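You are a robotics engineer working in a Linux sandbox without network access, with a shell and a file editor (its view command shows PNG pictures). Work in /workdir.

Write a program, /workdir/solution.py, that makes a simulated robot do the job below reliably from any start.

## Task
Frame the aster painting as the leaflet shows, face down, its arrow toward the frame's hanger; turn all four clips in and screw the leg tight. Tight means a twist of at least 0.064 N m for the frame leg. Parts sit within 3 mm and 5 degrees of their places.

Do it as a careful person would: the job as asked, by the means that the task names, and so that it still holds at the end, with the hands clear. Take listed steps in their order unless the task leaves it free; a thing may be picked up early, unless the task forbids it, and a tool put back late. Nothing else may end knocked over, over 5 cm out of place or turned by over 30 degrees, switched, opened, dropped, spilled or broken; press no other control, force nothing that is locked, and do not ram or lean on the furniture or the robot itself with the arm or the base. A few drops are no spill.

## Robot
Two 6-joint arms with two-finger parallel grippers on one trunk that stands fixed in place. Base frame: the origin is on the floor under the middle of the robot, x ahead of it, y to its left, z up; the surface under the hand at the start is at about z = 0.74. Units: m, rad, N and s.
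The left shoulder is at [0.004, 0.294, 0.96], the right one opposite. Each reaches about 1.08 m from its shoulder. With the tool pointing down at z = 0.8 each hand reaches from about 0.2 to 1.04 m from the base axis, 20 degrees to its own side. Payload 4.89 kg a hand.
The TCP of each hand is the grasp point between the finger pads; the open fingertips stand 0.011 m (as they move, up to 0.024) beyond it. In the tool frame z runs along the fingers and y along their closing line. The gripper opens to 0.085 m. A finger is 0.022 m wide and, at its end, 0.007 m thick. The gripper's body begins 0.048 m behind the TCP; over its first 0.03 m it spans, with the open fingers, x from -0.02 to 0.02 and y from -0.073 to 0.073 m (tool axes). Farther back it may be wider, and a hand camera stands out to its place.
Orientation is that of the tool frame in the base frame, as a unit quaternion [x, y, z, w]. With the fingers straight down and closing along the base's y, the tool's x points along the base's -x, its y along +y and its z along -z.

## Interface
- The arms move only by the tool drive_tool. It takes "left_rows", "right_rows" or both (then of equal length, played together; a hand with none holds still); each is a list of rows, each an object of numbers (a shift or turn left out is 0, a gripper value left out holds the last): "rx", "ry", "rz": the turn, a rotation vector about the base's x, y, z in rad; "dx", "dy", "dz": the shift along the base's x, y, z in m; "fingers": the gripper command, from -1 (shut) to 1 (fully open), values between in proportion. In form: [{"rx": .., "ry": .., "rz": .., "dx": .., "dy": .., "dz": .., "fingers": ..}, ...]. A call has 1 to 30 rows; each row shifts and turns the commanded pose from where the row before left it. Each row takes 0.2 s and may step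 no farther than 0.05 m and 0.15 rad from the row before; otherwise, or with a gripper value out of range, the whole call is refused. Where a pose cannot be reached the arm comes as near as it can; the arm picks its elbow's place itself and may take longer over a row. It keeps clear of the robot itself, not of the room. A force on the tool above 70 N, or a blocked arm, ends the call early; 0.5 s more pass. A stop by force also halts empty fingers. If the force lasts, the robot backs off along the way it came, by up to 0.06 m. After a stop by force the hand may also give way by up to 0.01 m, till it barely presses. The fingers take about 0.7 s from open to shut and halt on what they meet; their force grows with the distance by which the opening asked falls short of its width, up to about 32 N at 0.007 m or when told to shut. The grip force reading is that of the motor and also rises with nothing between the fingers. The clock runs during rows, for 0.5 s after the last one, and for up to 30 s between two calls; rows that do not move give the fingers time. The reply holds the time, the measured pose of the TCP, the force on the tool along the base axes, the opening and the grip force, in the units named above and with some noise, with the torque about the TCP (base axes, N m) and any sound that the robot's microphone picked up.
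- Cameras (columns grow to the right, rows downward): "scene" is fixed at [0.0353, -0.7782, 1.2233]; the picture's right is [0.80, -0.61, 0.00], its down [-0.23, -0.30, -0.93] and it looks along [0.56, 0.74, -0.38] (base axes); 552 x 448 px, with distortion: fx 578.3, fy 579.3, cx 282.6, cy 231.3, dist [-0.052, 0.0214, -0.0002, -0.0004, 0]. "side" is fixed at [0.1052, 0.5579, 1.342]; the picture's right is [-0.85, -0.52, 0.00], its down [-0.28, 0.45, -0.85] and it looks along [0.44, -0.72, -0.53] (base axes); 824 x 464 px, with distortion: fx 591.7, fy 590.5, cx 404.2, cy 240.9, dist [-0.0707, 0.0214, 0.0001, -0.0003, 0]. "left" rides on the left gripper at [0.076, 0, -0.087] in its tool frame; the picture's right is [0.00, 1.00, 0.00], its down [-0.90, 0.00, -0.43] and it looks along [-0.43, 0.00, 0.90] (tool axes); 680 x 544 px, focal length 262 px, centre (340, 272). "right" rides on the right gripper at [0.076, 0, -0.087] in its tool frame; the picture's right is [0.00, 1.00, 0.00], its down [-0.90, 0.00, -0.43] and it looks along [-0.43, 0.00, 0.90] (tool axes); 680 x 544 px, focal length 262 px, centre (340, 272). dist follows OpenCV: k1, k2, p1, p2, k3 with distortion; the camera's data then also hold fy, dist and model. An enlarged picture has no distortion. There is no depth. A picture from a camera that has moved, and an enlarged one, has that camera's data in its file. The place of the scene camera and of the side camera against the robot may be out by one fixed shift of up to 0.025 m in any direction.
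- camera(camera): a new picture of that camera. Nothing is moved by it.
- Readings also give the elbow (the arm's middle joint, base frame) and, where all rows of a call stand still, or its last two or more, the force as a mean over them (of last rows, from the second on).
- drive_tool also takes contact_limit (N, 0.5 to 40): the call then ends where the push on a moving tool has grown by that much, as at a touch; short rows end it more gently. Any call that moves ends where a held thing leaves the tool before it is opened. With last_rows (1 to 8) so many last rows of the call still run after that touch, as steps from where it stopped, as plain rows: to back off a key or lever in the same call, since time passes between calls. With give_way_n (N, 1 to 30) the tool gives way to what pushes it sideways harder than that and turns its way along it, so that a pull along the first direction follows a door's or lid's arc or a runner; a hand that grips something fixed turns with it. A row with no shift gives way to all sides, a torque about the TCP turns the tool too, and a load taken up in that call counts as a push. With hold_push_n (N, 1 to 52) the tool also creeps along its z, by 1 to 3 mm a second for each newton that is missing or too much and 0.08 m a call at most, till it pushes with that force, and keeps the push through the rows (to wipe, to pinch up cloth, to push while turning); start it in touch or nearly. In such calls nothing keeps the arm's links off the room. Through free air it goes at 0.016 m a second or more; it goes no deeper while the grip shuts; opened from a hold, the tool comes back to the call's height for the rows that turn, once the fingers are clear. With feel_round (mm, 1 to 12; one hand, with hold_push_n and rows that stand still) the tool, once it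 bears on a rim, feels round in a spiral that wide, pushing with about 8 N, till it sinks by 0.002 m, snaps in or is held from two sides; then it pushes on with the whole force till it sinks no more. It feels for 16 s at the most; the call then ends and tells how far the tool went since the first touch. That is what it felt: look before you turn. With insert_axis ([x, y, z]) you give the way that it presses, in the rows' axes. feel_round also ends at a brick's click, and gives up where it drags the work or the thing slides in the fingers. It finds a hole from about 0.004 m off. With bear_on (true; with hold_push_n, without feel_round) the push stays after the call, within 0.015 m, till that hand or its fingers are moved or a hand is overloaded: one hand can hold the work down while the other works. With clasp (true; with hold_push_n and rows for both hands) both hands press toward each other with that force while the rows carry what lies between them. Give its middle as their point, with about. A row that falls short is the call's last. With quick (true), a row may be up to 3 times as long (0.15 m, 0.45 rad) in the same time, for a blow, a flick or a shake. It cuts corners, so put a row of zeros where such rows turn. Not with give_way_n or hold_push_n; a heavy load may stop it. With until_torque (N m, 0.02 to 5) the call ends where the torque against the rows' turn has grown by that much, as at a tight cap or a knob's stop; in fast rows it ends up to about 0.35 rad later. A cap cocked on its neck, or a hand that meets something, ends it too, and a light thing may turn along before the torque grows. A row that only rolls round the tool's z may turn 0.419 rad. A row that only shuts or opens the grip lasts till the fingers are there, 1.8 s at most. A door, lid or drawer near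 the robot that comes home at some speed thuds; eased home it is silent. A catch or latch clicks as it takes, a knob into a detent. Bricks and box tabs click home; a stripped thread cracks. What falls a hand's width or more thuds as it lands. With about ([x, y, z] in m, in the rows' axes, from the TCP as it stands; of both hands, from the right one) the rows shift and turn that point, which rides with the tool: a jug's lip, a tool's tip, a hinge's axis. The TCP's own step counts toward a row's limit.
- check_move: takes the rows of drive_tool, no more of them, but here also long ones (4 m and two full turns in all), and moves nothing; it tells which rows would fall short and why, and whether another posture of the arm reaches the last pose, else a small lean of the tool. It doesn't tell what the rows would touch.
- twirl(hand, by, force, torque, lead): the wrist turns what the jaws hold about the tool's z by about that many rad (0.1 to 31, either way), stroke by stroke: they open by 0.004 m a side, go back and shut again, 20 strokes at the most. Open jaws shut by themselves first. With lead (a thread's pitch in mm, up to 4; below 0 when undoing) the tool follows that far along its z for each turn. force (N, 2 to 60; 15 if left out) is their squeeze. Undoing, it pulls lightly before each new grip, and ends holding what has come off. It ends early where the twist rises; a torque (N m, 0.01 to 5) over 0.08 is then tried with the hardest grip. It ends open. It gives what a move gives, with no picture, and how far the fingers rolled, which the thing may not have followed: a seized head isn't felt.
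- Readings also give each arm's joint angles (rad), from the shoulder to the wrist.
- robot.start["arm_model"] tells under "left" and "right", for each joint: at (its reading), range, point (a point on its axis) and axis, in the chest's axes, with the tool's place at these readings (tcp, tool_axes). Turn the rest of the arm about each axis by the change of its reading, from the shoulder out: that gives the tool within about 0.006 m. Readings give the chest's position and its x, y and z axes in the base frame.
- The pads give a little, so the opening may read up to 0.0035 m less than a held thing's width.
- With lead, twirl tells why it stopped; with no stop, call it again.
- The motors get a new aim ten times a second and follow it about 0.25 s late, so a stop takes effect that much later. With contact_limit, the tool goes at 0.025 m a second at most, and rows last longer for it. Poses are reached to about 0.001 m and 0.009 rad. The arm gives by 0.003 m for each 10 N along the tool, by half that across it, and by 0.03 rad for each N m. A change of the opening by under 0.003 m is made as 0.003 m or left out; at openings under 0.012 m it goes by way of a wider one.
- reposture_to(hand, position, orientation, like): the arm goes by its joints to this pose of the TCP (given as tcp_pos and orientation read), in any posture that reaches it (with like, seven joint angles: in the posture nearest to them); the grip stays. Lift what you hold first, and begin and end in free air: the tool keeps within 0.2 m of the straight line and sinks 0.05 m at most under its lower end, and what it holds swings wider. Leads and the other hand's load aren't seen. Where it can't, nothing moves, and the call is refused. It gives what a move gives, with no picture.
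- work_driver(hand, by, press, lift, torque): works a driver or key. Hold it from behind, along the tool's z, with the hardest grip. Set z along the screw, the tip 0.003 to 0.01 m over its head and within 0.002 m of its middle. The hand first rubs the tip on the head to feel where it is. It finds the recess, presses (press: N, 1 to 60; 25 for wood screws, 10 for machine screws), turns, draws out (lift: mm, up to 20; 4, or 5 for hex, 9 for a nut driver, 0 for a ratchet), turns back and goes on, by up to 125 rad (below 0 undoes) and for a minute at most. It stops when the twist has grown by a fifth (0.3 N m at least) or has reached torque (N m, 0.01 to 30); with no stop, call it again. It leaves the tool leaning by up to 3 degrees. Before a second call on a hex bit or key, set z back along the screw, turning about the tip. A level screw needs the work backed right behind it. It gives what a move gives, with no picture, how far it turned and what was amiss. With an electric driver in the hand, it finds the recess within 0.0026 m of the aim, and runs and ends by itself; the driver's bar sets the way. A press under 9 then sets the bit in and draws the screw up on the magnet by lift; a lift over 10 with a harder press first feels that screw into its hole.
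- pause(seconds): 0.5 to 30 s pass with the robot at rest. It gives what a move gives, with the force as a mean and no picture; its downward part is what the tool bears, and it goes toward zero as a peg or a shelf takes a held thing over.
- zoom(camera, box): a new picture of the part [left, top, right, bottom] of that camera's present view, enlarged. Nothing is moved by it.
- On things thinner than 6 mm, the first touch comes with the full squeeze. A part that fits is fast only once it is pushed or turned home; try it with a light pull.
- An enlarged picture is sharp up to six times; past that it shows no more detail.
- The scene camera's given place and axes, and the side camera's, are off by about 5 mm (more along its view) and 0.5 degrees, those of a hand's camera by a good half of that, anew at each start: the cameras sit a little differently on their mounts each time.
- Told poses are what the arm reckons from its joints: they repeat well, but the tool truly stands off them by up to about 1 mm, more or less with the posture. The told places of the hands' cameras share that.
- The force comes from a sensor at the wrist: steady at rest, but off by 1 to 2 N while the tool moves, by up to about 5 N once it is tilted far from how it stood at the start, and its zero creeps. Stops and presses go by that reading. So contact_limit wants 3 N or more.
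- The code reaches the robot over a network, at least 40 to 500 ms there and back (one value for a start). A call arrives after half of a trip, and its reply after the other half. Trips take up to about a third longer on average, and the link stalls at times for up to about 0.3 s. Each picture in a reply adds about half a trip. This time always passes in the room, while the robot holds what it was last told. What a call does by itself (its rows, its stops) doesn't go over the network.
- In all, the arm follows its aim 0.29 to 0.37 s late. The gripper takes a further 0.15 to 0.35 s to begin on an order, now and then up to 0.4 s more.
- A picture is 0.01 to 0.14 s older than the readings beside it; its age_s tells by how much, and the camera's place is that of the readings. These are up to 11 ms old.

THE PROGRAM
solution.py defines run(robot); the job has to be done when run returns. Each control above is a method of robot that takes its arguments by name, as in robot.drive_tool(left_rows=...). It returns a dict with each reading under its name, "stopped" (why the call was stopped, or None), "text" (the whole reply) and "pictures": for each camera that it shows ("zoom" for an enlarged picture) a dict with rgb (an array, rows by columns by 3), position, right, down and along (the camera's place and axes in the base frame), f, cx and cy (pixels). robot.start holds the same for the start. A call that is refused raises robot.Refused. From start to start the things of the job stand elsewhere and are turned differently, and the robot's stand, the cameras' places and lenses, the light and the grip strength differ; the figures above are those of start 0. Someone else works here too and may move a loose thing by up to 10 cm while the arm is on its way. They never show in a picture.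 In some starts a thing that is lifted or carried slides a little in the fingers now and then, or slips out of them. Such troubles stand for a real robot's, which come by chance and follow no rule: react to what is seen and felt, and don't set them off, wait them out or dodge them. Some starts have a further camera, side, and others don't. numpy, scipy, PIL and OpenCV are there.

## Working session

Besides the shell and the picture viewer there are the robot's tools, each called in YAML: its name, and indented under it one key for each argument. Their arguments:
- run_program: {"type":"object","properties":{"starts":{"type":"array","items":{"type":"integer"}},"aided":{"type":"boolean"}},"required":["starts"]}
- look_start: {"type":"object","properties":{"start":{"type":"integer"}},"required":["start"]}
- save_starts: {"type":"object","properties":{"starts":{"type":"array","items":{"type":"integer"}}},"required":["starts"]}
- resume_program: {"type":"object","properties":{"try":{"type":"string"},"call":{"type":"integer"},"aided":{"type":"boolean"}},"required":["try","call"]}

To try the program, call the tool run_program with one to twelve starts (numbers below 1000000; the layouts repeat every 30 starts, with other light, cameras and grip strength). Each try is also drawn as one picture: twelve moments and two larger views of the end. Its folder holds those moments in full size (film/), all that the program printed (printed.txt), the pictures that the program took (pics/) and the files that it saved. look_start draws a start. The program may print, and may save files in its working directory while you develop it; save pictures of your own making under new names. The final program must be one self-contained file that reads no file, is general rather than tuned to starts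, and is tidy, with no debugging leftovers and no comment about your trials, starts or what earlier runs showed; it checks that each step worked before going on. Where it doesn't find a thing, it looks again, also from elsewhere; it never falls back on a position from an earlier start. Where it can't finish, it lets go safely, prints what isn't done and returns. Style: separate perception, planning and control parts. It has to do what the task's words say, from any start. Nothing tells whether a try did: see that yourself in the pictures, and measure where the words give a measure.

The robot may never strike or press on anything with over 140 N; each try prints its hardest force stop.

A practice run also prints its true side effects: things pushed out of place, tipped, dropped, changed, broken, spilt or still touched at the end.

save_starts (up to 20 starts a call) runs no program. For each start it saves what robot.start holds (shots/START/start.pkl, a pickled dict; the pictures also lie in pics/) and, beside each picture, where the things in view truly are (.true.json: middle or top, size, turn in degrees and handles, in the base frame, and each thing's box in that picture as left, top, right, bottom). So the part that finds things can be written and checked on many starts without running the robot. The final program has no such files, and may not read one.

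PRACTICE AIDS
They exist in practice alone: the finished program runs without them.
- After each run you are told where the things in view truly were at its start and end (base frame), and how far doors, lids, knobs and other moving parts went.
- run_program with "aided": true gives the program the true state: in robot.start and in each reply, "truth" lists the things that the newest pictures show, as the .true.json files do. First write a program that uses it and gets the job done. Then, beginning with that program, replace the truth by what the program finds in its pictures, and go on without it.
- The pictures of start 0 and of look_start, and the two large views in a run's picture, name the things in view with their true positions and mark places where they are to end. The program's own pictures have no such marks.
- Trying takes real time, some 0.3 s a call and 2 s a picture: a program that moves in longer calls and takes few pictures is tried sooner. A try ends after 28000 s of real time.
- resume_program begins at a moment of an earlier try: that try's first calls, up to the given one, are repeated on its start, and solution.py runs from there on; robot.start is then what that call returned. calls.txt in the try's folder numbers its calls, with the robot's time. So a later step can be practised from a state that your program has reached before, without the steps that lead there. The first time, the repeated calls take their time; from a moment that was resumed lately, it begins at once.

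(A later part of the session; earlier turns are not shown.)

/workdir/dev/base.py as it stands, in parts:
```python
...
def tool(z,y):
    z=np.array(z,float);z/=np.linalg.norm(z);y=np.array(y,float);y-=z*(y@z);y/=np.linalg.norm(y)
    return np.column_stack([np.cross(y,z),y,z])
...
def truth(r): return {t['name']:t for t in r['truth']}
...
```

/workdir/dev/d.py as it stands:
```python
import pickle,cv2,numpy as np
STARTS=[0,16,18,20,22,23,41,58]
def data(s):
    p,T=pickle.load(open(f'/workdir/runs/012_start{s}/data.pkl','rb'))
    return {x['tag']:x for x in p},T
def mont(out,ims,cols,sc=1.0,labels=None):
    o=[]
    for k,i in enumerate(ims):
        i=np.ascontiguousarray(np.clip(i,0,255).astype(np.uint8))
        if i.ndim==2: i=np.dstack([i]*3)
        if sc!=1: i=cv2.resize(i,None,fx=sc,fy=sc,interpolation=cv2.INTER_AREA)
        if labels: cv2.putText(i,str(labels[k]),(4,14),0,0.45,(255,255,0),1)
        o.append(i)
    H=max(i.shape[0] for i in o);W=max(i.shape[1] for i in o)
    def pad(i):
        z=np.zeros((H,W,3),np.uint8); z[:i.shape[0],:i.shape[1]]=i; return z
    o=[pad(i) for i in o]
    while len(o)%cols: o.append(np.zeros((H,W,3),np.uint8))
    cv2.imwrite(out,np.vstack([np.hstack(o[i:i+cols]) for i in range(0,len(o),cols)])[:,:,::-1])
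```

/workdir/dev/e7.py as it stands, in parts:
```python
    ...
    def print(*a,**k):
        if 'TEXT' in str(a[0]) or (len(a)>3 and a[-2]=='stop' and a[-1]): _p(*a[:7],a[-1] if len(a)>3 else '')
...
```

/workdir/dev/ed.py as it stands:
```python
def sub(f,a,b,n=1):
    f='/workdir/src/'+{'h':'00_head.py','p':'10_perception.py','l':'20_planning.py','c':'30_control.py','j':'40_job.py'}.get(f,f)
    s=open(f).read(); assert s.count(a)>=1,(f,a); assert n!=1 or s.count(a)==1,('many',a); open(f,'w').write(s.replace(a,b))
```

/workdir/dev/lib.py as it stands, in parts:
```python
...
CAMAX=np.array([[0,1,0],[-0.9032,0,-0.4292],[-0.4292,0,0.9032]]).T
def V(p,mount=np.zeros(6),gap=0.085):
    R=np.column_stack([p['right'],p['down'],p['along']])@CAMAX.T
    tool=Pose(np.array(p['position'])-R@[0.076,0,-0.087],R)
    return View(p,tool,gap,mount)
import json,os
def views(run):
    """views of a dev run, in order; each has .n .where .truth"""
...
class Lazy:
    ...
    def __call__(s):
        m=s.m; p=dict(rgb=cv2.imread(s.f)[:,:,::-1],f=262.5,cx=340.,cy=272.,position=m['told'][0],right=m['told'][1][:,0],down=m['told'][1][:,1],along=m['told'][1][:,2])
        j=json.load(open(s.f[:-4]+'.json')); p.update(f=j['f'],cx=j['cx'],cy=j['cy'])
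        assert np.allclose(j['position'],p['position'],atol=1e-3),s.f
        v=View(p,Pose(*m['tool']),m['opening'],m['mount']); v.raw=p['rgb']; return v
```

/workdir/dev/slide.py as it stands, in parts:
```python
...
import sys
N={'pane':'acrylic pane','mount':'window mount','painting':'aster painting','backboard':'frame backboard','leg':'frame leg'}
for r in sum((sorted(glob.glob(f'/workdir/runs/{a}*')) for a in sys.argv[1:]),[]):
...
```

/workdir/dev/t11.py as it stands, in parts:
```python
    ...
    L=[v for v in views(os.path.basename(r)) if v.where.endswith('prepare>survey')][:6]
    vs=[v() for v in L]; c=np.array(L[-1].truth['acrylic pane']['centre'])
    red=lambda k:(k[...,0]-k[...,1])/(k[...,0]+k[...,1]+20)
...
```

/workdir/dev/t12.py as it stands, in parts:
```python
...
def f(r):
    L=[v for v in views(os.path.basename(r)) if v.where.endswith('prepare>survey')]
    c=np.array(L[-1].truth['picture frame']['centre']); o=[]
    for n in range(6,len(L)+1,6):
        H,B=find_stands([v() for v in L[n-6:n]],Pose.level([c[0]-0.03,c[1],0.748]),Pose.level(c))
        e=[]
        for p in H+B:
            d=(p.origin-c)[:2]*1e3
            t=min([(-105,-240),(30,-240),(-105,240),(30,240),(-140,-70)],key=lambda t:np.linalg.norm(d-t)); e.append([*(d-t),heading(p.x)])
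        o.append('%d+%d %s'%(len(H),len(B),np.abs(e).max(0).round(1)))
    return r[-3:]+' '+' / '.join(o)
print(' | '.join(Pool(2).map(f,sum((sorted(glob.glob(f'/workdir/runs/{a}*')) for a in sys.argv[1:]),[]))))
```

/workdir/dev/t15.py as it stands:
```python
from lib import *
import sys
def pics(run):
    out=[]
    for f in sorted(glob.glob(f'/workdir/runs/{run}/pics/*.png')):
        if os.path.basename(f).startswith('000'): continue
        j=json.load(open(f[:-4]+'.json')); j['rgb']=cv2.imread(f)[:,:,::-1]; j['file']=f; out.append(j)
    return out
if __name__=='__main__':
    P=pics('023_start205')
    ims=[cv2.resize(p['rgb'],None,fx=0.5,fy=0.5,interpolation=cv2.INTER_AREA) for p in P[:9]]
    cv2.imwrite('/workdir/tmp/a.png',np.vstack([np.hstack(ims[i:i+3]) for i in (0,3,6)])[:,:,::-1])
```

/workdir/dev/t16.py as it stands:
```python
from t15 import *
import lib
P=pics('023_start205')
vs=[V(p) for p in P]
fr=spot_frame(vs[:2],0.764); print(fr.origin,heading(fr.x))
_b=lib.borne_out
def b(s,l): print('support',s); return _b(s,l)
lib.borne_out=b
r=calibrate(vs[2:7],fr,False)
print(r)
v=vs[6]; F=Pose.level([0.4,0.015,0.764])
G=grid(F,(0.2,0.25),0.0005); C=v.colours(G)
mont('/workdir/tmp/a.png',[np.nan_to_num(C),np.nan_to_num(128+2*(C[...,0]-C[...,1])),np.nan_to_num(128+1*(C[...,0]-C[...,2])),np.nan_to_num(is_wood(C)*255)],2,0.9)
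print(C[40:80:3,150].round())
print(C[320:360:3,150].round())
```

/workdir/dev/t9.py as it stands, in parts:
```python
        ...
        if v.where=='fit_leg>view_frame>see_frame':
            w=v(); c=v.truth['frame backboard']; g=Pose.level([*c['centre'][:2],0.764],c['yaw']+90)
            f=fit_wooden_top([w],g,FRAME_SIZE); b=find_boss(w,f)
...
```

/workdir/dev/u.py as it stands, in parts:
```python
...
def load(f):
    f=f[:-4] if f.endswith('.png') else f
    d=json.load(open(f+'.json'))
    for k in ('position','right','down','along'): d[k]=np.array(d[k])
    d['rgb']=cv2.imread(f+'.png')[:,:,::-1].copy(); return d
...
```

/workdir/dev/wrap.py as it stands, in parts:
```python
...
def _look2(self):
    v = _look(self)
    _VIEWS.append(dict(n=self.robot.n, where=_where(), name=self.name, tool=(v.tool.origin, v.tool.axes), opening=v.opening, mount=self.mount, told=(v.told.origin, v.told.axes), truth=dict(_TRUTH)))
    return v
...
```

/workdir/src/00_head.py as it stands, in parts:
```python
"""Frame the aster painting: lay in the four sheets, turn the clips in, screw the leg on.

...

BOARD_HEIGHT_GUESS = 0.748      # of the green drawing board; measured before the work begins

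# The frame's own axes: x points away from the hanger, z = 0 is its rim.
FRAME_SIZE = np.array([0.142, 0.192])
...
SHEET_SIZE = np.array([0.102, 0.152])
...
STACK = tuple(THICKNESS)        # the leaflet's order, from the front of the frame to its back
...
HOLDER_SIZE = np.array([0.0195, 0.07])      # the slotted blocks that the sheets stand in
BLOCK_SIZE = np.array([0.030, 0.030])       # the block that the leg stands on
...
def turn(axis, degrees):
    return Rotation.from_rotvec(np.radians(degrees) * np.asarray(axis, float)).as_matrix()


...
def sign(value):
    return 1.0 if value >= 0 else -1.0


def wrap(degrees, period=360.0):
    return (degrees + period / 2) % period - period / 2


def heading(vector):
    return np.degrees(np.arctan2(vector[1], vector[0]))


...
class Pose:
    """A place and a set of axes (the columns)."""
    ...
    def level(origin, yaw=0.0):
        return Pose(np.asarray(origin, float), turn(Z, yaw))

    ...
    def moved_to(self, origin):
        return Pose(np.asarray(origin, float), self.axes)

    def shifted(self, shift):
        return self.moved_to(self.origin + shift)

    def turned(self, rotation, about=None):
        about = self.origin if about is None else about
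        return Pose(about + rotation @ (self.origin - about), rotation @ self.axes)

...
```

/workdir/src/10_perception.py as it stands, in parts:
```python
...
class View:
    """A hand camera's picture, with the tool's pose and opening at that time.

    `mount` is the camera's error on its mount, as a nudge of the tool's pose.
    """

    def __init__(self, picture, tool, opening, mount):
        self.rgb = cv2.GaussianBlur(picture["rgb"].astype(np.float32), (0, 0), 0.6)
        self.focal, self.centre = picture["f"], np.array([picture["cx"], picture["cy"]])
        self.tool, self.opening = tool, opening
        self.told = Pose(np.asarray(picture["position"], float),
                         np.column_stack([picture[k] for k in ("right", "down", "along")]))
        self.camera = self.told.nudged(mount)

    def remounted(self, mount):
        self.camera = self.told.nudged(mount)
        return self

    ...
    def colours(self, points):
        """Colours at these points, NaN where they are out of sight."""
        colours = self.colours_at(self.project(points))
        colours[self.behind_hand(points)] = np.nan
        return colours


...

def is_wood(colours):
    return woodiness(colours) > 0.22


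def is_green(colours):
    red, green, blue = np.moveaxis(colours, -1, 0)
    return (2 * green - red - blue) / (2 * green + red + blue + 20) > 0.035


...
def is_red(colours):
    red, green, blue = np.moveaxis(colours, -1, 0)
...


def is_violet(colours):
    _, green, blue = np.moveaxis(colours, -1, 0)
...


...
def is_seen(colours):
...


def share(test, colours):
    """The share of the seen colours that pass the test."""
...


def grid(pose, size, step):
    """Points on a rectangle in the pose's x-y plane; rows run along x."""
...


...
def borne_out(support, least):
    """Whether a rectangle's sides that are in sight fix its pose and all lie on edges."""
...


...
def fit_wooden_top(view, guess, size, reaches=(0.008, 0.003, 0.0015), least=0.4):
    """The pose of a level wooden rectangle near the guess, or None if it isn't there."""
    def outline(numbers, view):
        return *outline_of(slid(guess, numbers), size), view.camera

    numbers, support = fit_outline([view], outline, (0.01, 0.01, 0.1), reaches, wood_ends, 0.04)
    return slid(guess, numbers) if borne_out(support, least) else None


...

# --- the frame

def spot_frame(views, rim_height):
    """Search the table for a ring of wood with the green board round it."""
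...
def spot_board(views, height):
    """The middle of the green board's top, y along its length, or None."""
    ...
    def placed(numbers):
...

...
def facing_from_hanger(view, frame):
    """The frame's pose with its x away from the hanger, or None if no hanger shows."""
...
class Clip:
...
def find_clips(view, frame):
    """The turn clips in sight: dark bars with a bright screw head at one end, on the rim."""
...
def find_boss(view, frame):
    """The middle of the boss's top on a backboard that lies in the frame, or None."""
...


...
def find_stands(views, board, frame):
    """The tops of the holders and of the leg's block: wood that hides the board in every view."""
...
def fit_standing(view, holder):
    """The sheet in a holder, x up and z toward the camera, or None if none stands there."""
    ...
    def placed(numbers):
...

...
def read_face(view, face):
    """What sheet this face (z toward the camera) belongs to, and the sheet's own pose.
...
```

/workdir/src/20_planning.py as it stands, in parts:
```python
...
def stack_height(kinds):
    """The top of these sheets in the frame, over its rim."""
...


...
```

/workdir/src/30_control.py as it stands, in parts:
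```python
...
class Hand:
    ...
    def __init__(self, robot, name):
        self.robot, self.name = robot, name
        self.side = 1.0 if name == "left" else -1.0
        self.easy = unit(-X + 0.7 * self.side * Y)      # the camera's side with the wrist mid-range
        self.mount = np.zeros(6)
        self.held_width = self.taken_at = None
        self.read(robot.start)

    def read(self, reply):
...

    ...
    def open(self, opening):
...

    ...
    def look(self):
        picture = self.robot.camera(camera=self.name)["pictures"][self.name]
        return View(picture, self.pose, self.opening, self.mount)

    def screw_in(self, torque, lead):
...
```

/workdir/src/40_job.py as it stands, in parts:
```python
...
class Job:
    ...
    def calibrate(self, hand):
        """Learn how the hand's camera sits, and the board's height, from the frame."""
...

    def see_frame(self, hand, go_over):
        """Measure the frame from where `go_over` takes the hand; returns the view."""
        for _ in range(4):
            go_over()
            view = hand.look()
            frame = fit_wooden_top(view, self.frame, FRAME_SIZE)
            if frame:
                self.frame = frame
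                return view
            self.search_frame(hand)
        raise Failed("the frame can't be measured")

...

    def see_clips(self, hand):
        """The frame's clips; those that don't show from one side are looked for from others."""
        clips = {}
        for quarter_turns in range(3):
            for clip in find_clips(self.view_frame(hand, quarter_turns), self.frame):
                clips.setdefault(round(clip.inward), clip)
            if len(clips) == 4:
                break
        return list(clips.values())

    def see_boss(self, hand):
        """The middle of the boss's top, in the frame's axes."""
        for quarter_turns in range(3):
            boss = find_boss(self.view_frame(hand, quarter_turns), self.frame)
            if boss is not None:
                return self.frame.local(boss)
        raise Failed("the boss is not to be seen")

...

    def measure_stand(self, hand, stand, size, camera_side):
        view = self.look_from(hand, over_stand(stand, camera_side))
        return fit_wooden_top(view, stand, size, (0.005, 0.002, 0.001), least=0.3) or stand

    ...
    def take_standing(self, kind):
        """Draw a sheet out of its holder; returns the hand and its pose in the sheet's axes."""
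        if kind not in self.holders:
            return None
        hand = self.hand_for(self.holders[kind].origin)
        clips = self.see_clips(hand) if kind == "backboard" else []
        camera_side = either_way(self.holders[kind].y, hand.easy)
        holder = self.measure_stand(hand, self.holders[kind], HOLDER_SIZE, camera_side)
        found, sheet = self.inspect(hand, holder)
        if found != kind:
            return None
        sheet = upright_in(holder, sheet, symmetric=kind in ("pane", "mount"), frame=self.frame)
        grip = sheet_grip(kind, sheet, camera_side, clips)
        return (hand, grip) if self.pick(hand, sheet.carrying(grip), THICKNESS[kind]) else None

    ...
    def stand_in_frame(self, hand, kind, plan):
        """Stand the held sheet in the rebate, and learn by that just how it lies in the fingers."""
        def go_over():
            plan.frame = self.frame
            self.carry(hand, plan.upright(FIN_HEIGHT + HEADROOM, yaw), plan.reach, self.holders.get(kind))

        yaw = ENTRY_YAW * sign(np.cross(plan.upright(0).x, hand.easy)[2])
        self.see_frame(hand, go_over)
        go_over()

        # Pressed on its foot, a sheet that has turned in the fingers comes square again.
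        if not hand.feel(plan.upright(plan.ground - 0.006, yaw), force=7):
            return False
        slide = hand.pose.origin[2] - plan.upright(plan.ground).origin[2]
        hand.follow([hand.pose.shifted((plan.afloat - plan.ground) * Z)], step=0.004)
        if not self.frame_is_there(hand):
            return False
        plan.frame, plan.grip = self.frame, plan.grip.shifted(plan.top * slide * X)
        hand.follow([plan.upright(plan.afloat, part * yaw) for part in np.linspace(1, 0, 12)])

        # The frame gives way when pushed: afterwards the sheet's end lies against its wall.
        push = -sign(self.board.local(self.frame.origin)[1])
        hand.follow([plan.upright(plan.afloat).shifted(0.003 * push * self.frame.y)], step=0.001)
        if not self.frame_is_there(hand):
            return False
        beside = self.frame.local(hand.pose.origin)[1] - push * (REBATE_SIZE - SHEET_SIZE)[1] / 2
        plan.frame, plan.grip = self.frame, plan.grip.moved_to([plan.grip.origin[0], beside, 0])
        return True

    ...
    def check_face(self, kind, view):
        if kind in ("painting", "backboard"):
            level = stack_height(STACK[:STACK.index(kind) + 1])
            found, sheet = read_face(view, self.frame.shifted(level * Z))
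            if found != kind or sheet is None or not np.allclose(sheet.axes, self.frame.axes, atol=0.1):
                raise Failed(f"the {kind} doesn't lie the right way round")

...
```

```bash
cd /workdir/dev; python3 - <<'E'
from ed import sub
sub('p','''class View:
''','''def unclipped(rgb):
    """A picture with the red of overexposed wood restored from its other two colours."""
    red, green, blue = np.moveaxis(rgb.astype(np.float32), -1, 0)
    red = np.where(red > 245, np.maximum(red, green + 0.8 * (green - blue)), red)
    return np.stack([red, green, blue], -1)


class View:
''')
sub('p','cv2.GaussianBlur(picture["rgb"].astype(np.float32), (0, 0), 0.6)','cv2.GaussianBlur(unclipped(picture["rgb"]), (0, 0), 0.6)')
E
cat > stress.py <<'E'
"""stress.py 'runs' 'conds' [tests]: perception on spoilt pictures, against the unspoilt result"""
from lib import *
import sys
from multiprocessing import Pool
cv2.setNumThreads(1)
CONDS={'same':None,'dark':(70,.91,.79,0,4),'bright':(205,.91,.79,0,0),'glare':(228,.91,.79,0,0),'warm':(140,1.0,.72,0,0),'cool':(140,.84,.89,0,0),
 'magenta':(130,.99,.88,0,0),'green':(130,.84,.72,0,0),'blur':(120,.91,.79,1.1,5),'brightwarm':(200,.97,.75,0,0),'brightcool':(200,.86,.85,0.6,0),'darkcool':(85,.86,.85,0.6,5)}
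SPOT={'pane':(-.105,-.24),'painting':(.03,-.24),'backboard':(-.105,.24),'mount':(.03,.24)}
def job(a):
    run,conds,tests=a
    L=views(run); rng=np.random.default_rng(0)
    raw={l.n:l() for l in L}
    base={}
    for side in('left','right'):
        o=[]
        for l in [l for l in L if l.name==side][1:8]:
            im=raw[l.n].rgb[:330]; g=is_green(im)&(im[...,1]>im[...,0]-5); o.append(np.median(im[g],0))
        base[side]=np.median(o,0)
    c0=np.array(L[3].truth['picture frame']['centre']); c0[2]=0.764; F0=Pose.level(c0); board=Pose.level([c0[0]-0.03,c0[1],0.748])
    def mk(l,cond):
        v=raw[l.n]
        if cond is None: return v
        G,rg,bg,bl,no=cond; im=v.raw.astype(np.float32)*(np.array([rg,1,bg])*G/base[l.name]).astype(np.float32)
        im=np.where(v.raw>=254,np.maximum(im,min(255,255*G/base[l.name][1]*1.2)),im)
        im=np.clip(im,0,255).astype(np.float32)
        if bl: im=cv2.GaussianBlur(im,(0,0),bl)
        im=np.clip(im+rng.normal(0,max(no,1.5),im.shape),0,255).astype(np.uint8)
        w=View(dict(rgb=im,f=v.focal,cx=v.centre[0],cy=v.centre[1],position=v.told.origin,right=v.told.x,down=v.told.y,along=v.told.z),v.tool,v.opening,l.m['mount']); return w
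    def frame_at(l):
        t=l.truth.get('frame backboard')
        if t and t['centre'][2]<0.77: c=t['centre']; yaw=t['yaw']+90
        else:
            t=l.truth['picture frame']; c=t['centre']; yaw=t['yaw']+90
        return Pose.level([c[0],c[1],0.764],yaw)
    def P(p): return None if p is None else np.append(p.origin*1e3,wrap(heading(p.x),180))
    def res(cond):
        R={}
        if 'spot' in tests:
            vs=[mk(l,cond) for l in L[:2]]; R['spot']=P(spot_frame(vs,0.764)),5
            b=spot_board(vs,0.748); R['board']=P(b),25
        if 'cal' in tests:
            for side in('left','right'):
                vs=[mk(l,cond).remounted(np.zeros(6)) for l in L if l.name==side and l.where.endswith('calibrate')][-5:]
                r=calibrate(vs,F0.shifted([0.003,-0.004,0]).turned(turn(Z,1.5)),False); R['cal0'+side[0]]=(r and P(r[1])),3
                r=r and calibrate(vs,r[1].moved_to([*r[1].origin[:2],0.764]),True)
                f=r and facing_from_hanger(vs[-1].remounted(r[0]),r[1]); R['cal'+side[0]]=(f and np.append(f.origin*1e3,heading(f.x))),0.5
        if 'stands' in tests:
            vs=[mk(l,cond) for l in L if l.where.endswith('prepare>survey')][:6]
            H,B=find_stands(vs,board,F0); H=sorted(H,key=lambda h:round(h.origin[0]-c0[0],1)+10*sign(h.origin[1]-c0[1]))
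            R['stands']=(np.concatenate([P(h)[:2] for h in H+B[:1]]) if len(H)==4 and B else None),4
        for l in L:
            w=l.where.split('>')[-1]
            if w=='inspect' and 'face' in tests:
                v=mk(l,cond); k=min(SPOT,key=lambda k:np.linalg.norm(c0[:2]+SPOT[k]-[0.085 if v.tool.x[0]<-0.7 else -0.08,0]-v.camera.origin[:2]))
                h=Pose.level([*(c0[:2]+SPOT[k]),0.76]); f=fit_standing(v,h); kind,s=read_face(v,f) if f else (None,None)
                R['face%d%s'%(l.n,k[:4])]=(kind and np.array([STACK.index(kind)*10,*((s.origin[1]*1e3,s.x[2]*10,s.z[0]*10) if s else (0,0,0))])),3
            if w=='measure_stand' and 'stand' in tests:
                v=mk(l,cond); spots=dict(SPOT,leg=(-.14,-.07)); k=min(spots,key=lambda k:np.linalg.norm(c0[:2]+spots[k]-v.camera.origin[:2]))
                g=fit_wooden_top(v,Pose.level([*(c0[:2]+spots[k]+0.0015),0.76],2),BLOCK_SIZE if k=='leg' else HOLDER_SIZE,(0.005,0.002,0.001),least=0.3)
                R['stand%d%s'%(l.n,k[:4])]=(None if g is None else P(g)*[1,0.4,0,0.5]),1
            if w in('see_frame','frame_is_there') and 'frame' in tests:
                v=mk(l,cond); F=fit_wooden_top(v,frame_at(l).shifted([0.002,-0.003,0]),FRAME_SIZE); R['frame%d'%l.n]=P(F),0.6
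                if F is None: continue
                if 'see_clips' in l.where:
                    C=sorted(find_clips(v,F),key=lambda c:round(c.inward)); R['clips%d'%l.n]=np.array([[*c.screw[:2]*1e3,c.to_go/3] for c in C]).ravel(),1.2
                if 'see_boss' in l.where:
                    b=find_boss(v,F); R['boss%d'%l.n]=(None if b is None else b*1e3),0.8
                if 'settle' in l.where:
                    k=[k for k,n in zip(STACK,('acrylic pane','window mount','aster painting','frame backboard')) if l.truth[n]['centre'][2]<0.775][-1]
                    if k in STACK[2:]:
                        kind,s=read_face(v,F.shifted(stack_height(STACK[:STACK.index(k)+1])*Z)); R['lies%d%s'%(l.n,k[:4])]=(s and np.array([STACK.index(kind),*np.diag(s.axes)])),0.3
        return R
    ref=res(None); out=[]
    bad=[k for k,(x,_) in ref.items() if x is None]
    if bad: out.append('ref:'+','.join(bad))
    for name in conds:
        R=res(CONDS[name]); bad=[]
        for k,(x,tol) in ref.items():
            y=R.get(k,(None,))[0]
            if x is None or k not in R: continue
            if y is None: bad.append(k+'-')
            elif len(x)!=len(y): bad.append(k+'#%d'%len(y))
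            elif len(x) and np.abs(x-y).max()>tol: bad.append(k+'=%.1f'%np.abs(x-y).max())
        if bad: out.append(name+':'+','.join(bad))
    return run[4:]+'  '+'\n    '.join(out)
if __name__=='__main__':
    runs=[os.path.basename(r) for a in sys.argv[1].split() for r in sorted(glob.glob(f'/workdir/runs/{a}*'))]
    conds=[c for c in CONDS if c!='same'] if sys.argv[2]=='all' else sys.argv[2].split()
    tests=sys.argv[3].split() if len(sys.argv)>3 else 'spot cal stands face stand frame'.split()
    for o in Pool(2).imap(job,[(r,conds,tests) for r in runs]): print(o,flush=True)
E
export OMP_NUM_THREADS=1 OPENBLAS_NUM_THREADS=1; python3 t16.py | head -3; time python3 stress.py '019_start113 019_start116' all
```

```text
[0.4  0.02 0.76] 0.0
support [1. 1. 1. 1.]
(array([ 0.  ,  0.  , -0.01, -0.  , -0.  ,  0.  ]), Pose(origin=array([0.4 , 0.02, 0.76]), axes=array([[ 1., -0.,  0.],
start113  dark:cal0r-,calr-,face48moun=19.1
    bright:cal0r-,calr-,frame129-,frame143-,stand221leg=2.8
    glare:cal0l-,call-,cal0r-,calr-,face48moun=3.6,stand57pane-,frame65-,frame80-,frame97-,frame111-,frame129-,frame143-,frame152-,frame162-,lies176back-,frame192-,frame208-,frame219-,stand221leg-
    warm:clips200#9,clips216#9
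    cool:face50back-,face156back-
    magenta:spot-,board=28.0,stands-,face48moun-,face53pane-,face59pane-,face91moun-
    green:board=92.7,cal0r-,calr-,face48moun=10.0,face91moun=10.0,face122pain=20.0,clips152#9,clips208#9,clips216#6,stand221leg=1.1
    blur:cal0r-,calr-,stands-,face48moun=3.4,clips152#9,clips184#9,clips192#9,clips200#9,clips208#9,clips216#9,stand221leg=1.0
    brightwarm:cal0r-,calr-,stand57pane-,frame65-,frame80-,frame97-,frame129-,frame143-,frame192-,frame219-,stand221leg=3.2
    brightcool:cal0r-,calr-,lies143pain=2.0,stand221leg-
    darkcool:cal0r-,calr-,stands-,face48moun=19.1,face122pain=3.5
start116  bright:cal0l-,call-,cal0r-,calr-,frame65-,frame80-,frame99-,frame146-,lies179back-,frame219-,frame222-,stand224leg-
    glare:cal0l-,call-,cal0r-,calr-,face55pain=5.0,frame65-,frame71-,frame80-,stand89moun-,frame99-,frame132-,frame140-,frame146-,frame155-,stand157back-,frame165-,lies179back-,clips187=1.2,frame219-,frame222-,stand224leg=2.4
    warm:clips195#9,clips203#9,clips211#9
    cool:face50back-,face159back-
    magenta:spot-,board=68.0,stands-,face48moun-,face53pane-,face59pane-,face91moun-
    green:board=144.0,face48moun=10.0,face91moun=10.0
    blur:stands-,clips155#9,stand157back-,clips187#9,clips195#9,clips203#9,clips211#9,clips219#9
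    brightwarm:cal0l-,call-,cal0r-,calr-,face55pain=4.7,frame65-,frame71-,frame80-,face91moun-,frame99-,frame132-,frame140-,frame146-,frame219-,frame222-,stand224leg-
    brightcool:frame65-,frame80-,lies179back-
    darkcool:stands=16.5,face48moun=18.1,face91moun-,clips155=1.4
real	2m43.811s
user	5m0.653s
sys	0m7.186s
```

```bash
cd /workdir/dev; export OMP_NUM_THREADS=1 OPENBLAS_NUM_THREADS=1; cat > t18.py <<'E'
from lib import *
rows={}
for d in sorted(glob.glob('/workdir/runs/0[12]*')):
    s=d.split('start')[-1]
    for side in ('left','right'):
        fs=sorted(f for f in glob.glob(d+f'/pics/*_{side}.png') if not os.path.basename(f).startswith('000'))
        if len(fs)<8: continue
        raw=cv2.imread(fs[2])[:,:,::-1].astype(np.float32)
        im=cv2.GaussianBlur(raw,(0,0),2.5); g=is_green(im)&(im[...,1]>im[...,0]-5); g[330:]=0; g=ndimage.binary_erosion(g,iterations=5)
        hp=cv2.GaussianBlur(raw,(0,0),0.6)-im
        l=raw.mean(-1); gr=lambda s:np.hypot(*np.gradient(cv2.GaussianBlur(l,(0,0),s)))
        a,b=gr(0.3),gr(2.0); m=b>np.percentile(b,99)
        rows[s+side[0]]=[1.48*np.median(np.abs((hp[...,0]-hp[...,1])[g]))/np.median(im[g][:,1])*100,1.48*np.median(np.abs(hp[...,1][g]))/np.median(im[g][:,1])*100,np.percentile(a[m],80)/np.percentile(b[m],80)]
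K=list(rows); A=np.array([rows[k] for k in K])
for name,x in dict(chroma=A[:,0],luma=A[:,1],sharp=A[:,2]).items():
    i=np.argsort(x); print(name,np.percentile(x,[0,2,10,50,90,98,100]),[K[j] for j in i[:3]],[K[j] for j in i[-3:]])
print(rows['113r'],rows['116r'])
raw=cv2.imread(sorted(glob.glob('/workdir/runs/019_start116/pics/*_right.png'))[3])[:,:,::-1].astype(np.float32)
for bl,no in((0.6,5),(1.1,5),(0.01,4)):
        r=cv2.GaussianBlur(raw,(0,0),bl)+np.random.normal(0,no,raw.shape); r=r.astype(np.float32)
        im=cv2.GaussianBlur(r,(0,0),2.5); g=is_green(im)&(im[...,1]>im[...,0]-5); g[330:]=0; g=ndimage.binary_erosion(g,iterations=5)
        hp=cv2.GaussianBlur(r,(0,0),0.6)-im
        l=r.mean(-1); gr=lambda s:np.hypot(*np.gradient(cv2.GaussianBlur(l,(0,0),s)))
        a,b=gr(0.3),gr(2.0); m=b>np.percentile(b,99)
        print(bl,no,[1.48*np.median(np.abs((hp[...,0]-hp[...,1])[g]))/np.median(im[g][:,1])*100,1.48*np.median(np.abs(hp[...,1][g]))/np.median(im[g][:,1])*100,np.percentile(a[m],80)/np.percentile(b[m],80)])
E
python3 t18.py
cat > t19.py <<'E'
from lib import *
import lib
_b=lib.borne_out
def b(s,l): print('  support',s); return _b(s,l)
lib.borne_out=b
L=views('019_start116'); c0=np.array(L[3].truth['picture frame']['centre']); c0[2]=0.764; F0=Pose.level(c0)
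def mk(l,g):
    v=l(); im=np.clip(v.raw*g,0,255).astype(np.uint8)
    return View(dict(rgb=im,f=v.focal,cx=v.centre[0],cy=v.centre[1],position=v.told.origin,right=v.told.x,down=v.told.y,along=v.told.z),v.tool,v.opening,l.m['mount'])
o=[]
for g in (1,1.6):
    vs=[mk(l,g).remounted(np.zeros(6)) for l in L if l.name=='right' and l.where.endswith('calibrate')][-5:]
    calibrate(vs,F0.shifted([0.003,-0.004,0]).turned(turn(Z,1.5)),False)
    for v in (vs[1],mk([l for l in L if l.n==65][0],g)):
        C=v.colours(grid(F0,(0.2,0.25),0.001)); o+=[np.nan_to_num(C),np.nan_to_num(128+1.3*(C[...,0]-C[...,1])/g)]
mont('/workdir/tmp/a.png',o,4)
E
python3 t19.py
```

```text
chroma [0.26 0.27 0.29 0.43 0.68 0.78 0.87] ['0r', '120r', '105l'] ['29l', '24l', '119r']
luma [0.71 0.83 0.89 1.06 1.36 1.51 1.6 ] ['113r', '120r', '8r'] ['41l', '29l', '24l']
sharp [1.93 1.99 2.24 2.83 3.46 3.73 3.77] ['119r', '113r', '27l'] ['17l', '109r', '107r']
[np.float32(0.28425032), np.float32(0.71345794), np.float32(1.9776002)] [np.float32(0.40885204), np.float32(1.0031104), np.float32(2.5610845)]
0.6 5 [np.float32(2.7752101), np.float32(2.1347342), np.float32(2.2249537)]
1.1 5 [np.float32(2.782724), np.float32(2.0876603), np.float32(1.8047457)]
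0.01 4 [np.float32(2.2384892), np.float32(1.8679857), np.float32(2.5666647)]
  support [1. 1. 1. 1.]
  support [0.95 1.   1.   1.  ]
```

View /workdir/tmp/a.png

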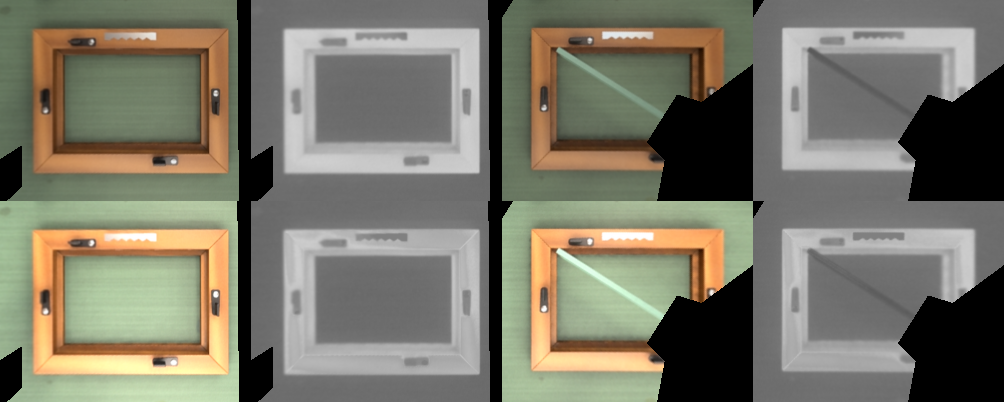

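```bash
cd /workdir/dev; export OMP_NUM_THREADS=1 OPENBLAS_NUM_THREADS=1; cat > t19.py <<'E'
from lib import *
import lib
_b=lib.borne_out
def b(s,l): print('  support',s); return _b(s,l)
lib.borne_out=b
L=views('019_start116'); c0=np.array(L[3].truth['picture frame']['centre']); c0[2]=0.764; F0=Pose.level(c0)
o=[]
for l in [l for l in L if l.name=='right'][1:8]:
    im=l().rgb[:330]; g=is_green(im)&(im[...,1]>im[...,0]-5); o.append(np.median(im[g],0))
base=np.median(o,0); print(base)
def mk(l,g):
    v=l(); im=np.clip(v.raw*g,0,255).astype(np.uint8)
    return View(dict(rgb=im,f=v.focal,cx=v.centre[0],cy=v.centre[1],position=v.told.origin,right=v.told.x,down=v.told.y,along=v.told.z),v.tool,v.opening,l.m['mount'])
o=[]
for G in (205,228):
    g=np.array([.91,1,.79])*G/base; print(g)
    vs=[mk(l,g).remounted(np.zeros(6)) for l in L if l.name=='right' and l.where.endswith('calibrate')][-5:]
    calibrate(vs,F0.shifted([0.003,-0.004,0]).turned(turn(Z,1.5)),False)
    v65=mk([l for l in L if l.n==65][0],g); fit_wooden_top(v65,F0.shifted([0.002,-0.003,0]),FRAME_SIZE)
    for v in (vs[1],v65):
        C=v.colours(grid(F0,(0.2,0.25),0.001)); o+=[np.nan_to_num(C),np.nan_to_num(128+1.3*(C[...,0]-C[...,1])/g[1])]
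    print(C[165:176,125].round())
mont('/workdir/tmp/a.png',o,4)
E
python3 t19.py
```

```text
[ 98.55 111.38  90.39]
[1.89 1.84 1.79]
  support [0.79 1.   0.8  1.  ]
  support [0.   0.12 1.   1.  ]
[[312. 251. 174.]
 [311. 250. 175.]
 [308. 250. 177.]
 [299. 245. 178.]
 [275. 229. 169.]
 [230. 199. 150.]
 [195. 186. 145.]
 [183. 188. 151.]
 [180. 191. 154.]
 [181. 193. 156.]
 [182. 195. 158.]]
[2.11 2.05 1.99]
  support [0.8 1.  0.8 1. ]
  support [0. 0. 1. 1.]
[[304. 255. 194.]
 [303. 255. 195.]
 [301. 255. 197.]
 [298. 254. 198.]
 [288. 245. 189.]
 [253. 220. 167.]
 [217. 207. 161.]
 [204. 209. 168.]
 [201. 212. 172.]
 [202. 214. 174.]
 [203. 218. 176.]]
```

View /workdir/tmp/a.png

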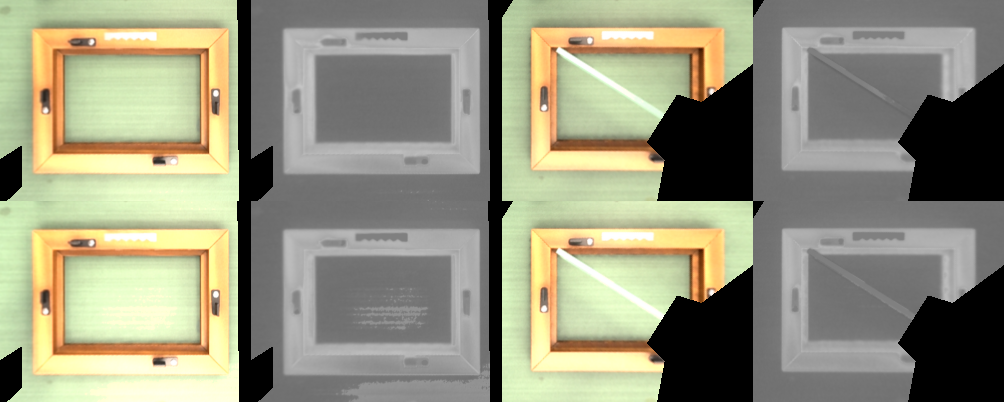

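```bash
cd /workdir/dev; export OMP_NUM_THREADS=1 OPENBLAS_NUM_THREADS=1; python3 - <<'E'
from ed import sub
sub('p','reaches, wood_ends, 0.04)','reaches, wood_ends, 0.02)')
sub('p','''                                   wood_ends, 0.04)
    return (numbers[4:], placed(numbers)) if borne_out(support, 0.8) else None''','''                                   wood_ends, 0.02)
    return (numbers[4:], placed(numbers)) if borne_out(support, 0.7) else None''')
sub('p','''    `mount` is the camera's error on its mount, as a nudge of the tool's pose.
    """

    def __init__(self, picture, tool, opening, mount):
        self.rgb = cv2.GaussianBlur(unclipped(picture["rgb"]), (0, 0), 0.6)
''','''    `mount` is the camera's error on its mount, as a nudge of its pose; `gains` even out
    its exposure and colour cast.
    """

    def __init__(self, picture, tool, opening, mount, gains):
        self.rgb = cv2.GaussianBlur(unclipped(picture["rgb"], gains), (0, 0), 0.6)
''')
sub('p','''def unclipped(rgb):
    """A picture with the red of overexposed wood restored from its other two colours."""
    red, green, blue = np.moveaxis(rgb.astype(np.float32), -1, 0)
    red = np.where(red > 245, np.maximum(red, green + 0.8 * (green - blue)), red)
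    return np.stack([red, green, blue], -1)
''','''def balanced(rgb, gains):
    """A picture times its gains, with the red of overexposed wood restored from its other colours."""
    red, green, blue = np.moveaxis((rgb * gains).astype(np.float32), -1, 0)
    clipped = (rgb[..., 0] > 245) & (rgb[..., 2] < 235)
    red = np.where(clipped, np.maximum(red, green + 0.9 * (green - blue)), red)
    return np.stack([red, green, blue], -1)
''')
sub('p','unclipped(picture["rgb"], gains)','balanced(picture["rgb"], gains)')
sub('p','''def is_wood(colours):''','''def greenness(colours):
    red, green, blue = np.moveaxis(colours, -1, 0)
    return (2 * green - red - blue) / (2 * green + red + blue + 20)


def is_wood(colours):''')
sub('p','''    red, green, blue = np.moveaxis(colours, -1, 0)
    return (2 * green - red - blue) / (2 * green + red + blue + 20) > 0.035
''','''    return greenness(colours) > 0.035
''')
sub('p','''# --- the frame
''','''def board_gains(view):
    """The gains that give the board, the greenest thing on the table, its true colour."""
    colours = view.colours(grid(Pose.level([0.42, 0, BOARD_HEIGHT_GUESS]), (0.5, 1.0), 0.005))
    colours = colours[is_seen(colours)]
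    green = greenness(colours)
    return BOARD_COLOUR / np.median(colours[green > np.percentile(green, 75)], 0)


# --- the frame
''')
sub('h','''BOARD_HEIGHT_GUESS = 0.748      # of the green drawing board; measured before the work begins
''','''BOARD_HEIGHT_GUESS = 0.748      # of the green drawing board; measured before the work begins
BOARD_COLOUR = np.array([117.0, 130.0, 101.0])
''')
sub('c','''        self.mount = np.zeros(6)
''','''        self.mount, self.gains = np.zeros(6), None
''')
sub('c','''        return View(picture, self.pose, self.opening, self.mount)
''','''        view = partial(View, picture, self.pose, self.opening, self.mount)
        if self.gains is None:
            self.gains = board_gains(view(np.ones(3)))
        return view(self.gains)
''')
s=open('lib.py').read()
s=s.replace("def V(p,mount=np.zeros(6),gap=0.085):","def V(p,mount=np.zeros(6),gap=0.085,gains=np.ones(3)):").replace("View(p,tool,gap,mount)","View(p,tool,gap,mount,gains)").replace("m['opening'],m['mount'])","m['opening'],m['mount'],m.get('gains',np.ones(3)))")
open('lib.py','w').write(s)
s=open('wrap.py').read(); s=s.replace("mount=self.mount,","mount=self.mount, gains=self.gains,"); open('wrap.py','w').write(s)
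s=open('stress.py').read()
s=s.replace("""    def mk(l,cond):
        v=raw[l.n]
        if cond is None: return v
""","""    GA={}
    def mk(l,cond):
        if (l.name,cond) not in GA:
            GA[l.name,cond]=board_gains(mk0([k for k in L if k.name==l.name][0],cond,np.ones(3)))
        return mk0(l,cond,GA[l.name,cond])
    def mk0(l,cond,gains):
        v=raw[l.n]
        if cond is None: return View(dict(rgb=v.raw,f=v.focal,cx=v.centre[0],cy=v.centre[1],position=v.told.origin,right=v.told.x,down=v.told.y,along=v.told.z),v.tool,v.opening,l.m['mount'],gains)
""").replace("v.opening,l.m['mount']); return w","v.opening,l.m['mount'],gains); return w").replace("raw={l.n:l() for l in L}","raw={l.n:(l.m.pop('gains',0),l())[1] for l in L}")
s=s.replace("(70,.91,.79,0,4)","(70,.91,.79,0,1.3)").replace("1.1,5)","0.9,2.2)").replace("0.6,5)","0.6,1.6)").replace("max(no,1.5)","max(no,0.7)").replace("'glare':(228","'glare':(220")
open('stress.py','w').write(s)
E
cat > t20.py <<'E'
from t15 import *
rows={}
for d in sorted(glob.glob('/workdir/runs/01[5-9]*')+glob.glob('/workdir/runs/023*')):
    for side in ('left','right'):
        fs=sorted(f for f in glob.glob(d+f'/pics/*_{side}.png') if not os.path.basename(f).startswith('000'))
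        if len(fs)<8: continue
        def ld(f):
            j=json.load(open(f[:-4]+'.json')); j['rgb']=cv2.imread(f)[:,:,::-1]; return j
        g=board_gains(V(ld(fs[0]))); o=[]
        for f in fs[1:8]:
            im=V(ld(f),gains=g).rgb[:330]; m=is_green(im)&(im[...,1]>im[...,0]-5); o.append(np.median(im[m],0))
        o=np.median(o,0); rows[d.split('start')[-1]+side[0]]=[o[1],o[0]/o[1],o[2]/o[1],*(BOARD_COLOUR/g)]
K=list(rows); A=np.array([rows[k] for k in K])
for name,x in zip(['G','RG','BG','r','g','b'],A.T):
    i=np.argsort(x); print(name,np.percentile(x,[0,2,10,50,90,98,100]),[K[j] for j in i[:3]],[K[j] for j in i[-3:]])
print(np.median(A[:,3]/A[:,4]),np.median(A[:,5]/A[:,4]))
E
python3 t20.py
```

```text
G [106.13 110.01 115.83 124.54 137.3  146.28 151.33] ['203l', '25l', '101r'] ['27l', '210r', '104r']
RG [0.9  0.9  0.91 0.92 0.93 0.93 0.93] ['15r', '206r', '101r'] ['118r', '103r', '109r']
BG [0.77 0.78 0.78 0.79 0.8  0.8  0.81] ['15r', '209r', '17r'] ['107l', '27l', '113l']
r [ 95.5  100.03 105.57 117.65 134.72 148.25 189.86] ['116r', '201l', '111l'] ['101r', '207r', '205l']
g [107.43 112.88 117.37 131.81 147.4  163.38 209.61] ['201l', '116r', '26r'] ['103r', '207r', '205l']
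b [ 81.99  88.14  90.81 101.19 115.79 129.34 158.86] ['201l', '116r', '26l'] ['101r', '207r', '205l']
0.8915355640704367 0.7702263140686355
```

```bash
cd /workdir/dev; export OMP_NUM_THREADS=1 OPENBLAS_NUM_THREADS=1; python3 - <<'E'
from ed import sub
sub('h','[117.0, 130.0, 101.0]','[116.0, 130.0, 100.0]')
E
time python3 stress.py '019_start113 019_start116 019_start108 019_start114' 'dark bright glare warm cool magenta green blur brightwarm brightcool darkcool'
```

```text
start113  dark:calr-,face122pain=3.5
    bright:cal0r-,calr-,lies143pain-,stand221leg=2.5
    glare:cal0r-,calr-,face48moun=3.6,lies143pain-,lies176back-,stand221leg-
    warm:lies143pain=2.0
    magenta:face91moun=3.1,lies143pain=2.0
    green:calr-,face91moun=3.1,lies143pain=2.0,stand221leg=1.2
    blur:face91moun=3.1,clips200#9,clips216#9,stand221leg=1.3
    brightwarm:cal0r-,calr-,lies143pain-,stand221leg=2.5
    brightcool:cal0r-,calr-,clips200#9,clips208#9,stand221leg-
    darkcool:cal0r-,calr-
start116  bright:frame99-
    glare:cal0l=3.2,face55pain=4.9,frame80-,frame99-,lies146pain-,lies179back-,frame219-
    magenta:lies146pain=2.0
    blur:clips187#9,clips195#9,clips203#9,clips211#9,clips219#9
    brightwarm:face55pain=4.8,face91moun-,frame99-,lies146pain-
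    brightcool:stand57pane=1.2,clips195#9,clips203#9,clips211#9,clips219#6
start108  dark:lies143pain=2.0
    bright:face48moun=3.5,frame97-,frame129-,lies143pain-
    glare:face48moun=3.6,frame80-,frame97-,frame102-,frame129-,frame143-,frame163-,lies177back-,frame201-,stand223leg-
    warm:face48moun=3.4
    cool:face48moun=3.4
    magenta:face48moun=3.4,lies143pain=2.0
    blur:face48moun=3.4,clips152#9,clips185#9,clips193#9,clips201#9,clips209#9,clips218#9
    brightwarm:face48moun=3.5,lies143pain-
    brightcool:face48moun=3.4,stand89moun-,clips209#9,clips218#9,stand223leg=1.1
    darkcool:face91moun=3.3,lies143pain=2.0
start114  dark:lies146pain=2.0
    bright:stand226leg=1.1
    glare:lies146pain-,stand226leg-
    magenta:lies146pain=2.0
    blur:clips195#9,clips212#9
    brightwarm:lies146pain=2.0,stand226leg=1.4
    brightcool:boss224=0.8
    darkcool:lies146pain=2.0
real	4m40.042s
user	8m59.719s
sys	0m13.044s
```

```bash
cd /workdir/dev; export OMP_NUM_THREADS=1 OPENBLAS_NUM_THREADS=1; cat > aug.py <<'E'
from lib import *
import lib
from stress import CONDS
class Run:
    def __init__(s,run):
        s.L=views(run); s.by={l.n:l for l in s.L}; s.base={}; s.GA={}
        for side in('left','right'):
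            o=[]
            for l in [l for l in s.L if l.name==side][1:8]:
                l.m.pop('gains',0); im=l().rgb[:330]; g=is_green(im)&(im[...,1]>im[...,0]-5); o.append(np.median(im[g],0))
            s.base[side]=np.median(o,0)
        c0=np.array(s.L[3].truth['picture frame']['centre']); c0[2]=0.764; s.F0=Pose.level(c0)
    def mk0(s,l,cond,gains):
        v=l(); im=v.raw
        if cond:
            G,rg,bg,bl,no=cond; im=v.raw.astype(np.float32)*(np.array([rg,1,bg])*G/s.base[l.name]).astype(np.float32)
            im=np.where(v.raw>=254,np.maximum(im,min(255,255*G/s.base[l.name][1]*1.2)),im); im=np.clip(im,0,255).astype(np.float32)
            if bl: im=cv2.GaussianBlur(im,(0,0),bl)
            im=np.clip(im+np.random.normal(0,max(no,.7),im.shape),0,255).astype(np.uint8)
        return View(dict(rgb=im,f=v.focal,cx=v.centre[0],cy=v.centre[1],position=v.told.origin,right=v.told.x,down=v.told.y,along=v.told.z),v.tool,v.opening,l.m['mount'],gains)
    def __call__(s,n,cond='same'):
        l=s.by[n]; cond=CONDS[cond]
        if (l.name,cond) not in s.GA: s.GA[l.name,cond]=board_gains(s.mk0([k for k in s.L if k.name==l.name][0],cond,np.ones(3)))
        return s.mk0(l,cond,s.GA[l.name,cond])
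    def frame(s,n):
        l=s.by[n]; t=l.truth.get('frame backboard')
        if not(t and t['centre'][2]<0.77): t=l.truth['picture frame']
        return Pose.level([*t['centre'][:2],0.764],t['yaw']+90)
def show_support():
    _b=lib.borne_out
    def b(s,l): print('  support',s); return _b(s,l)
    lib.borne_out=b
E
cat > t21.py <<'E'
from aug import *
o=[]
for r,n in(('019_start113',143),('019_start114',146)):
    R=Run(r)
    for c in('same','magenta','bright'):
        v=R(n,c); F=fit_wooden_top(v,R.frame(n),FRAME_SIZE).shifted(-0.004*Z)
        C=v.colours(grid(F,SHEET_SIZE-0.014,0.001)); red=is_red(C)
        k,s=read_face(v,F); print(r,c,k,s and s.x,red.sum(),is_violet(C).sum(),C[44,69],C[10,10])
        o.append(np.hstack([np.nan_to_num(C),np.dstack([red*255,is_violet(C)*255,red*0])]))
mont('/workdir/tmp/a.png',o,3,1.2)
show_support()
R=Run('019_start113')
for c in('same','dark','bright'):
    vs=[R(l.n,c).remounted(np.zeros(6)) for l in R.L if l.name=='right' and l.where.endswith('calibrate')][-5:]
    r=calibrate(vs,R.F0.shifted([0.003,-0.004,0]).turned(turn(Z,1.5)),False); print(c,r and r[0]*1e3)
    if r: r=calibrate(vs,r[1].moved_to([*r[1].origin[:2],0.764]),True); print(r and r[0]*1e3)
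    if r: print([share(is_wood, vs[-1].remounted(r[0]).colours(grid(r[1].shifted(side * 0.065 * r[1].x),(0.004, 0.036), 0.001))) for side in (-1, 1)])
E
python3 t21.py
```

```text
019_start113 same painting [ 1.  0. -0.] 735 0 [235.19 101.34  80.06] [235.24 237.37 228.74]
019_start113 magenta pane [1. 0. 0.] 736 0 [242.8  101.14  80.05] [242.88 261.64 228.9 ]
019_start113 bright None None 105 0 [167.45 101.19  79.66] [167.32 166.01 164.53]
019_start114 same painting [ 1.  0. -0.] 817 0 [252.91 100.44  80.8 ] [265.05 260.66 240.07]
019_start114 magenta pane [1. 0. 0.] 812 0 [253.93 100.28  80.81] [257.3  280.36 240.21]
019_start114 bright painting [ 1.  0. -0.] 657 0 [177.4  100.94  80.83] [177.74 178.61 177.28]
  support [1.   1.   0.88 1.  ]
same [ 0.22  0.64  3.81 -3.35 -2.3  -6.83]
  support [1.   1.   0.88 1.  ]
[ 0.26  0.61  3.64 -3.66 -2.52 -6.61]
[np.float64(0.0), np.float64(1.0)]
  support [0.7  0.98 0.81 0.98]
dark [ 0.56  0.61  2.95 -4.71 -3.79 -6.19]
  support [0.7  0.98 0.84 0.98]
[ 0.29  0.68  3.62 -3.56 -2.57 -6.9 ]
[np.float64(0.0), np.float64(1.0)]
  support [1.   1.   0.6  0.94]
bright None
```

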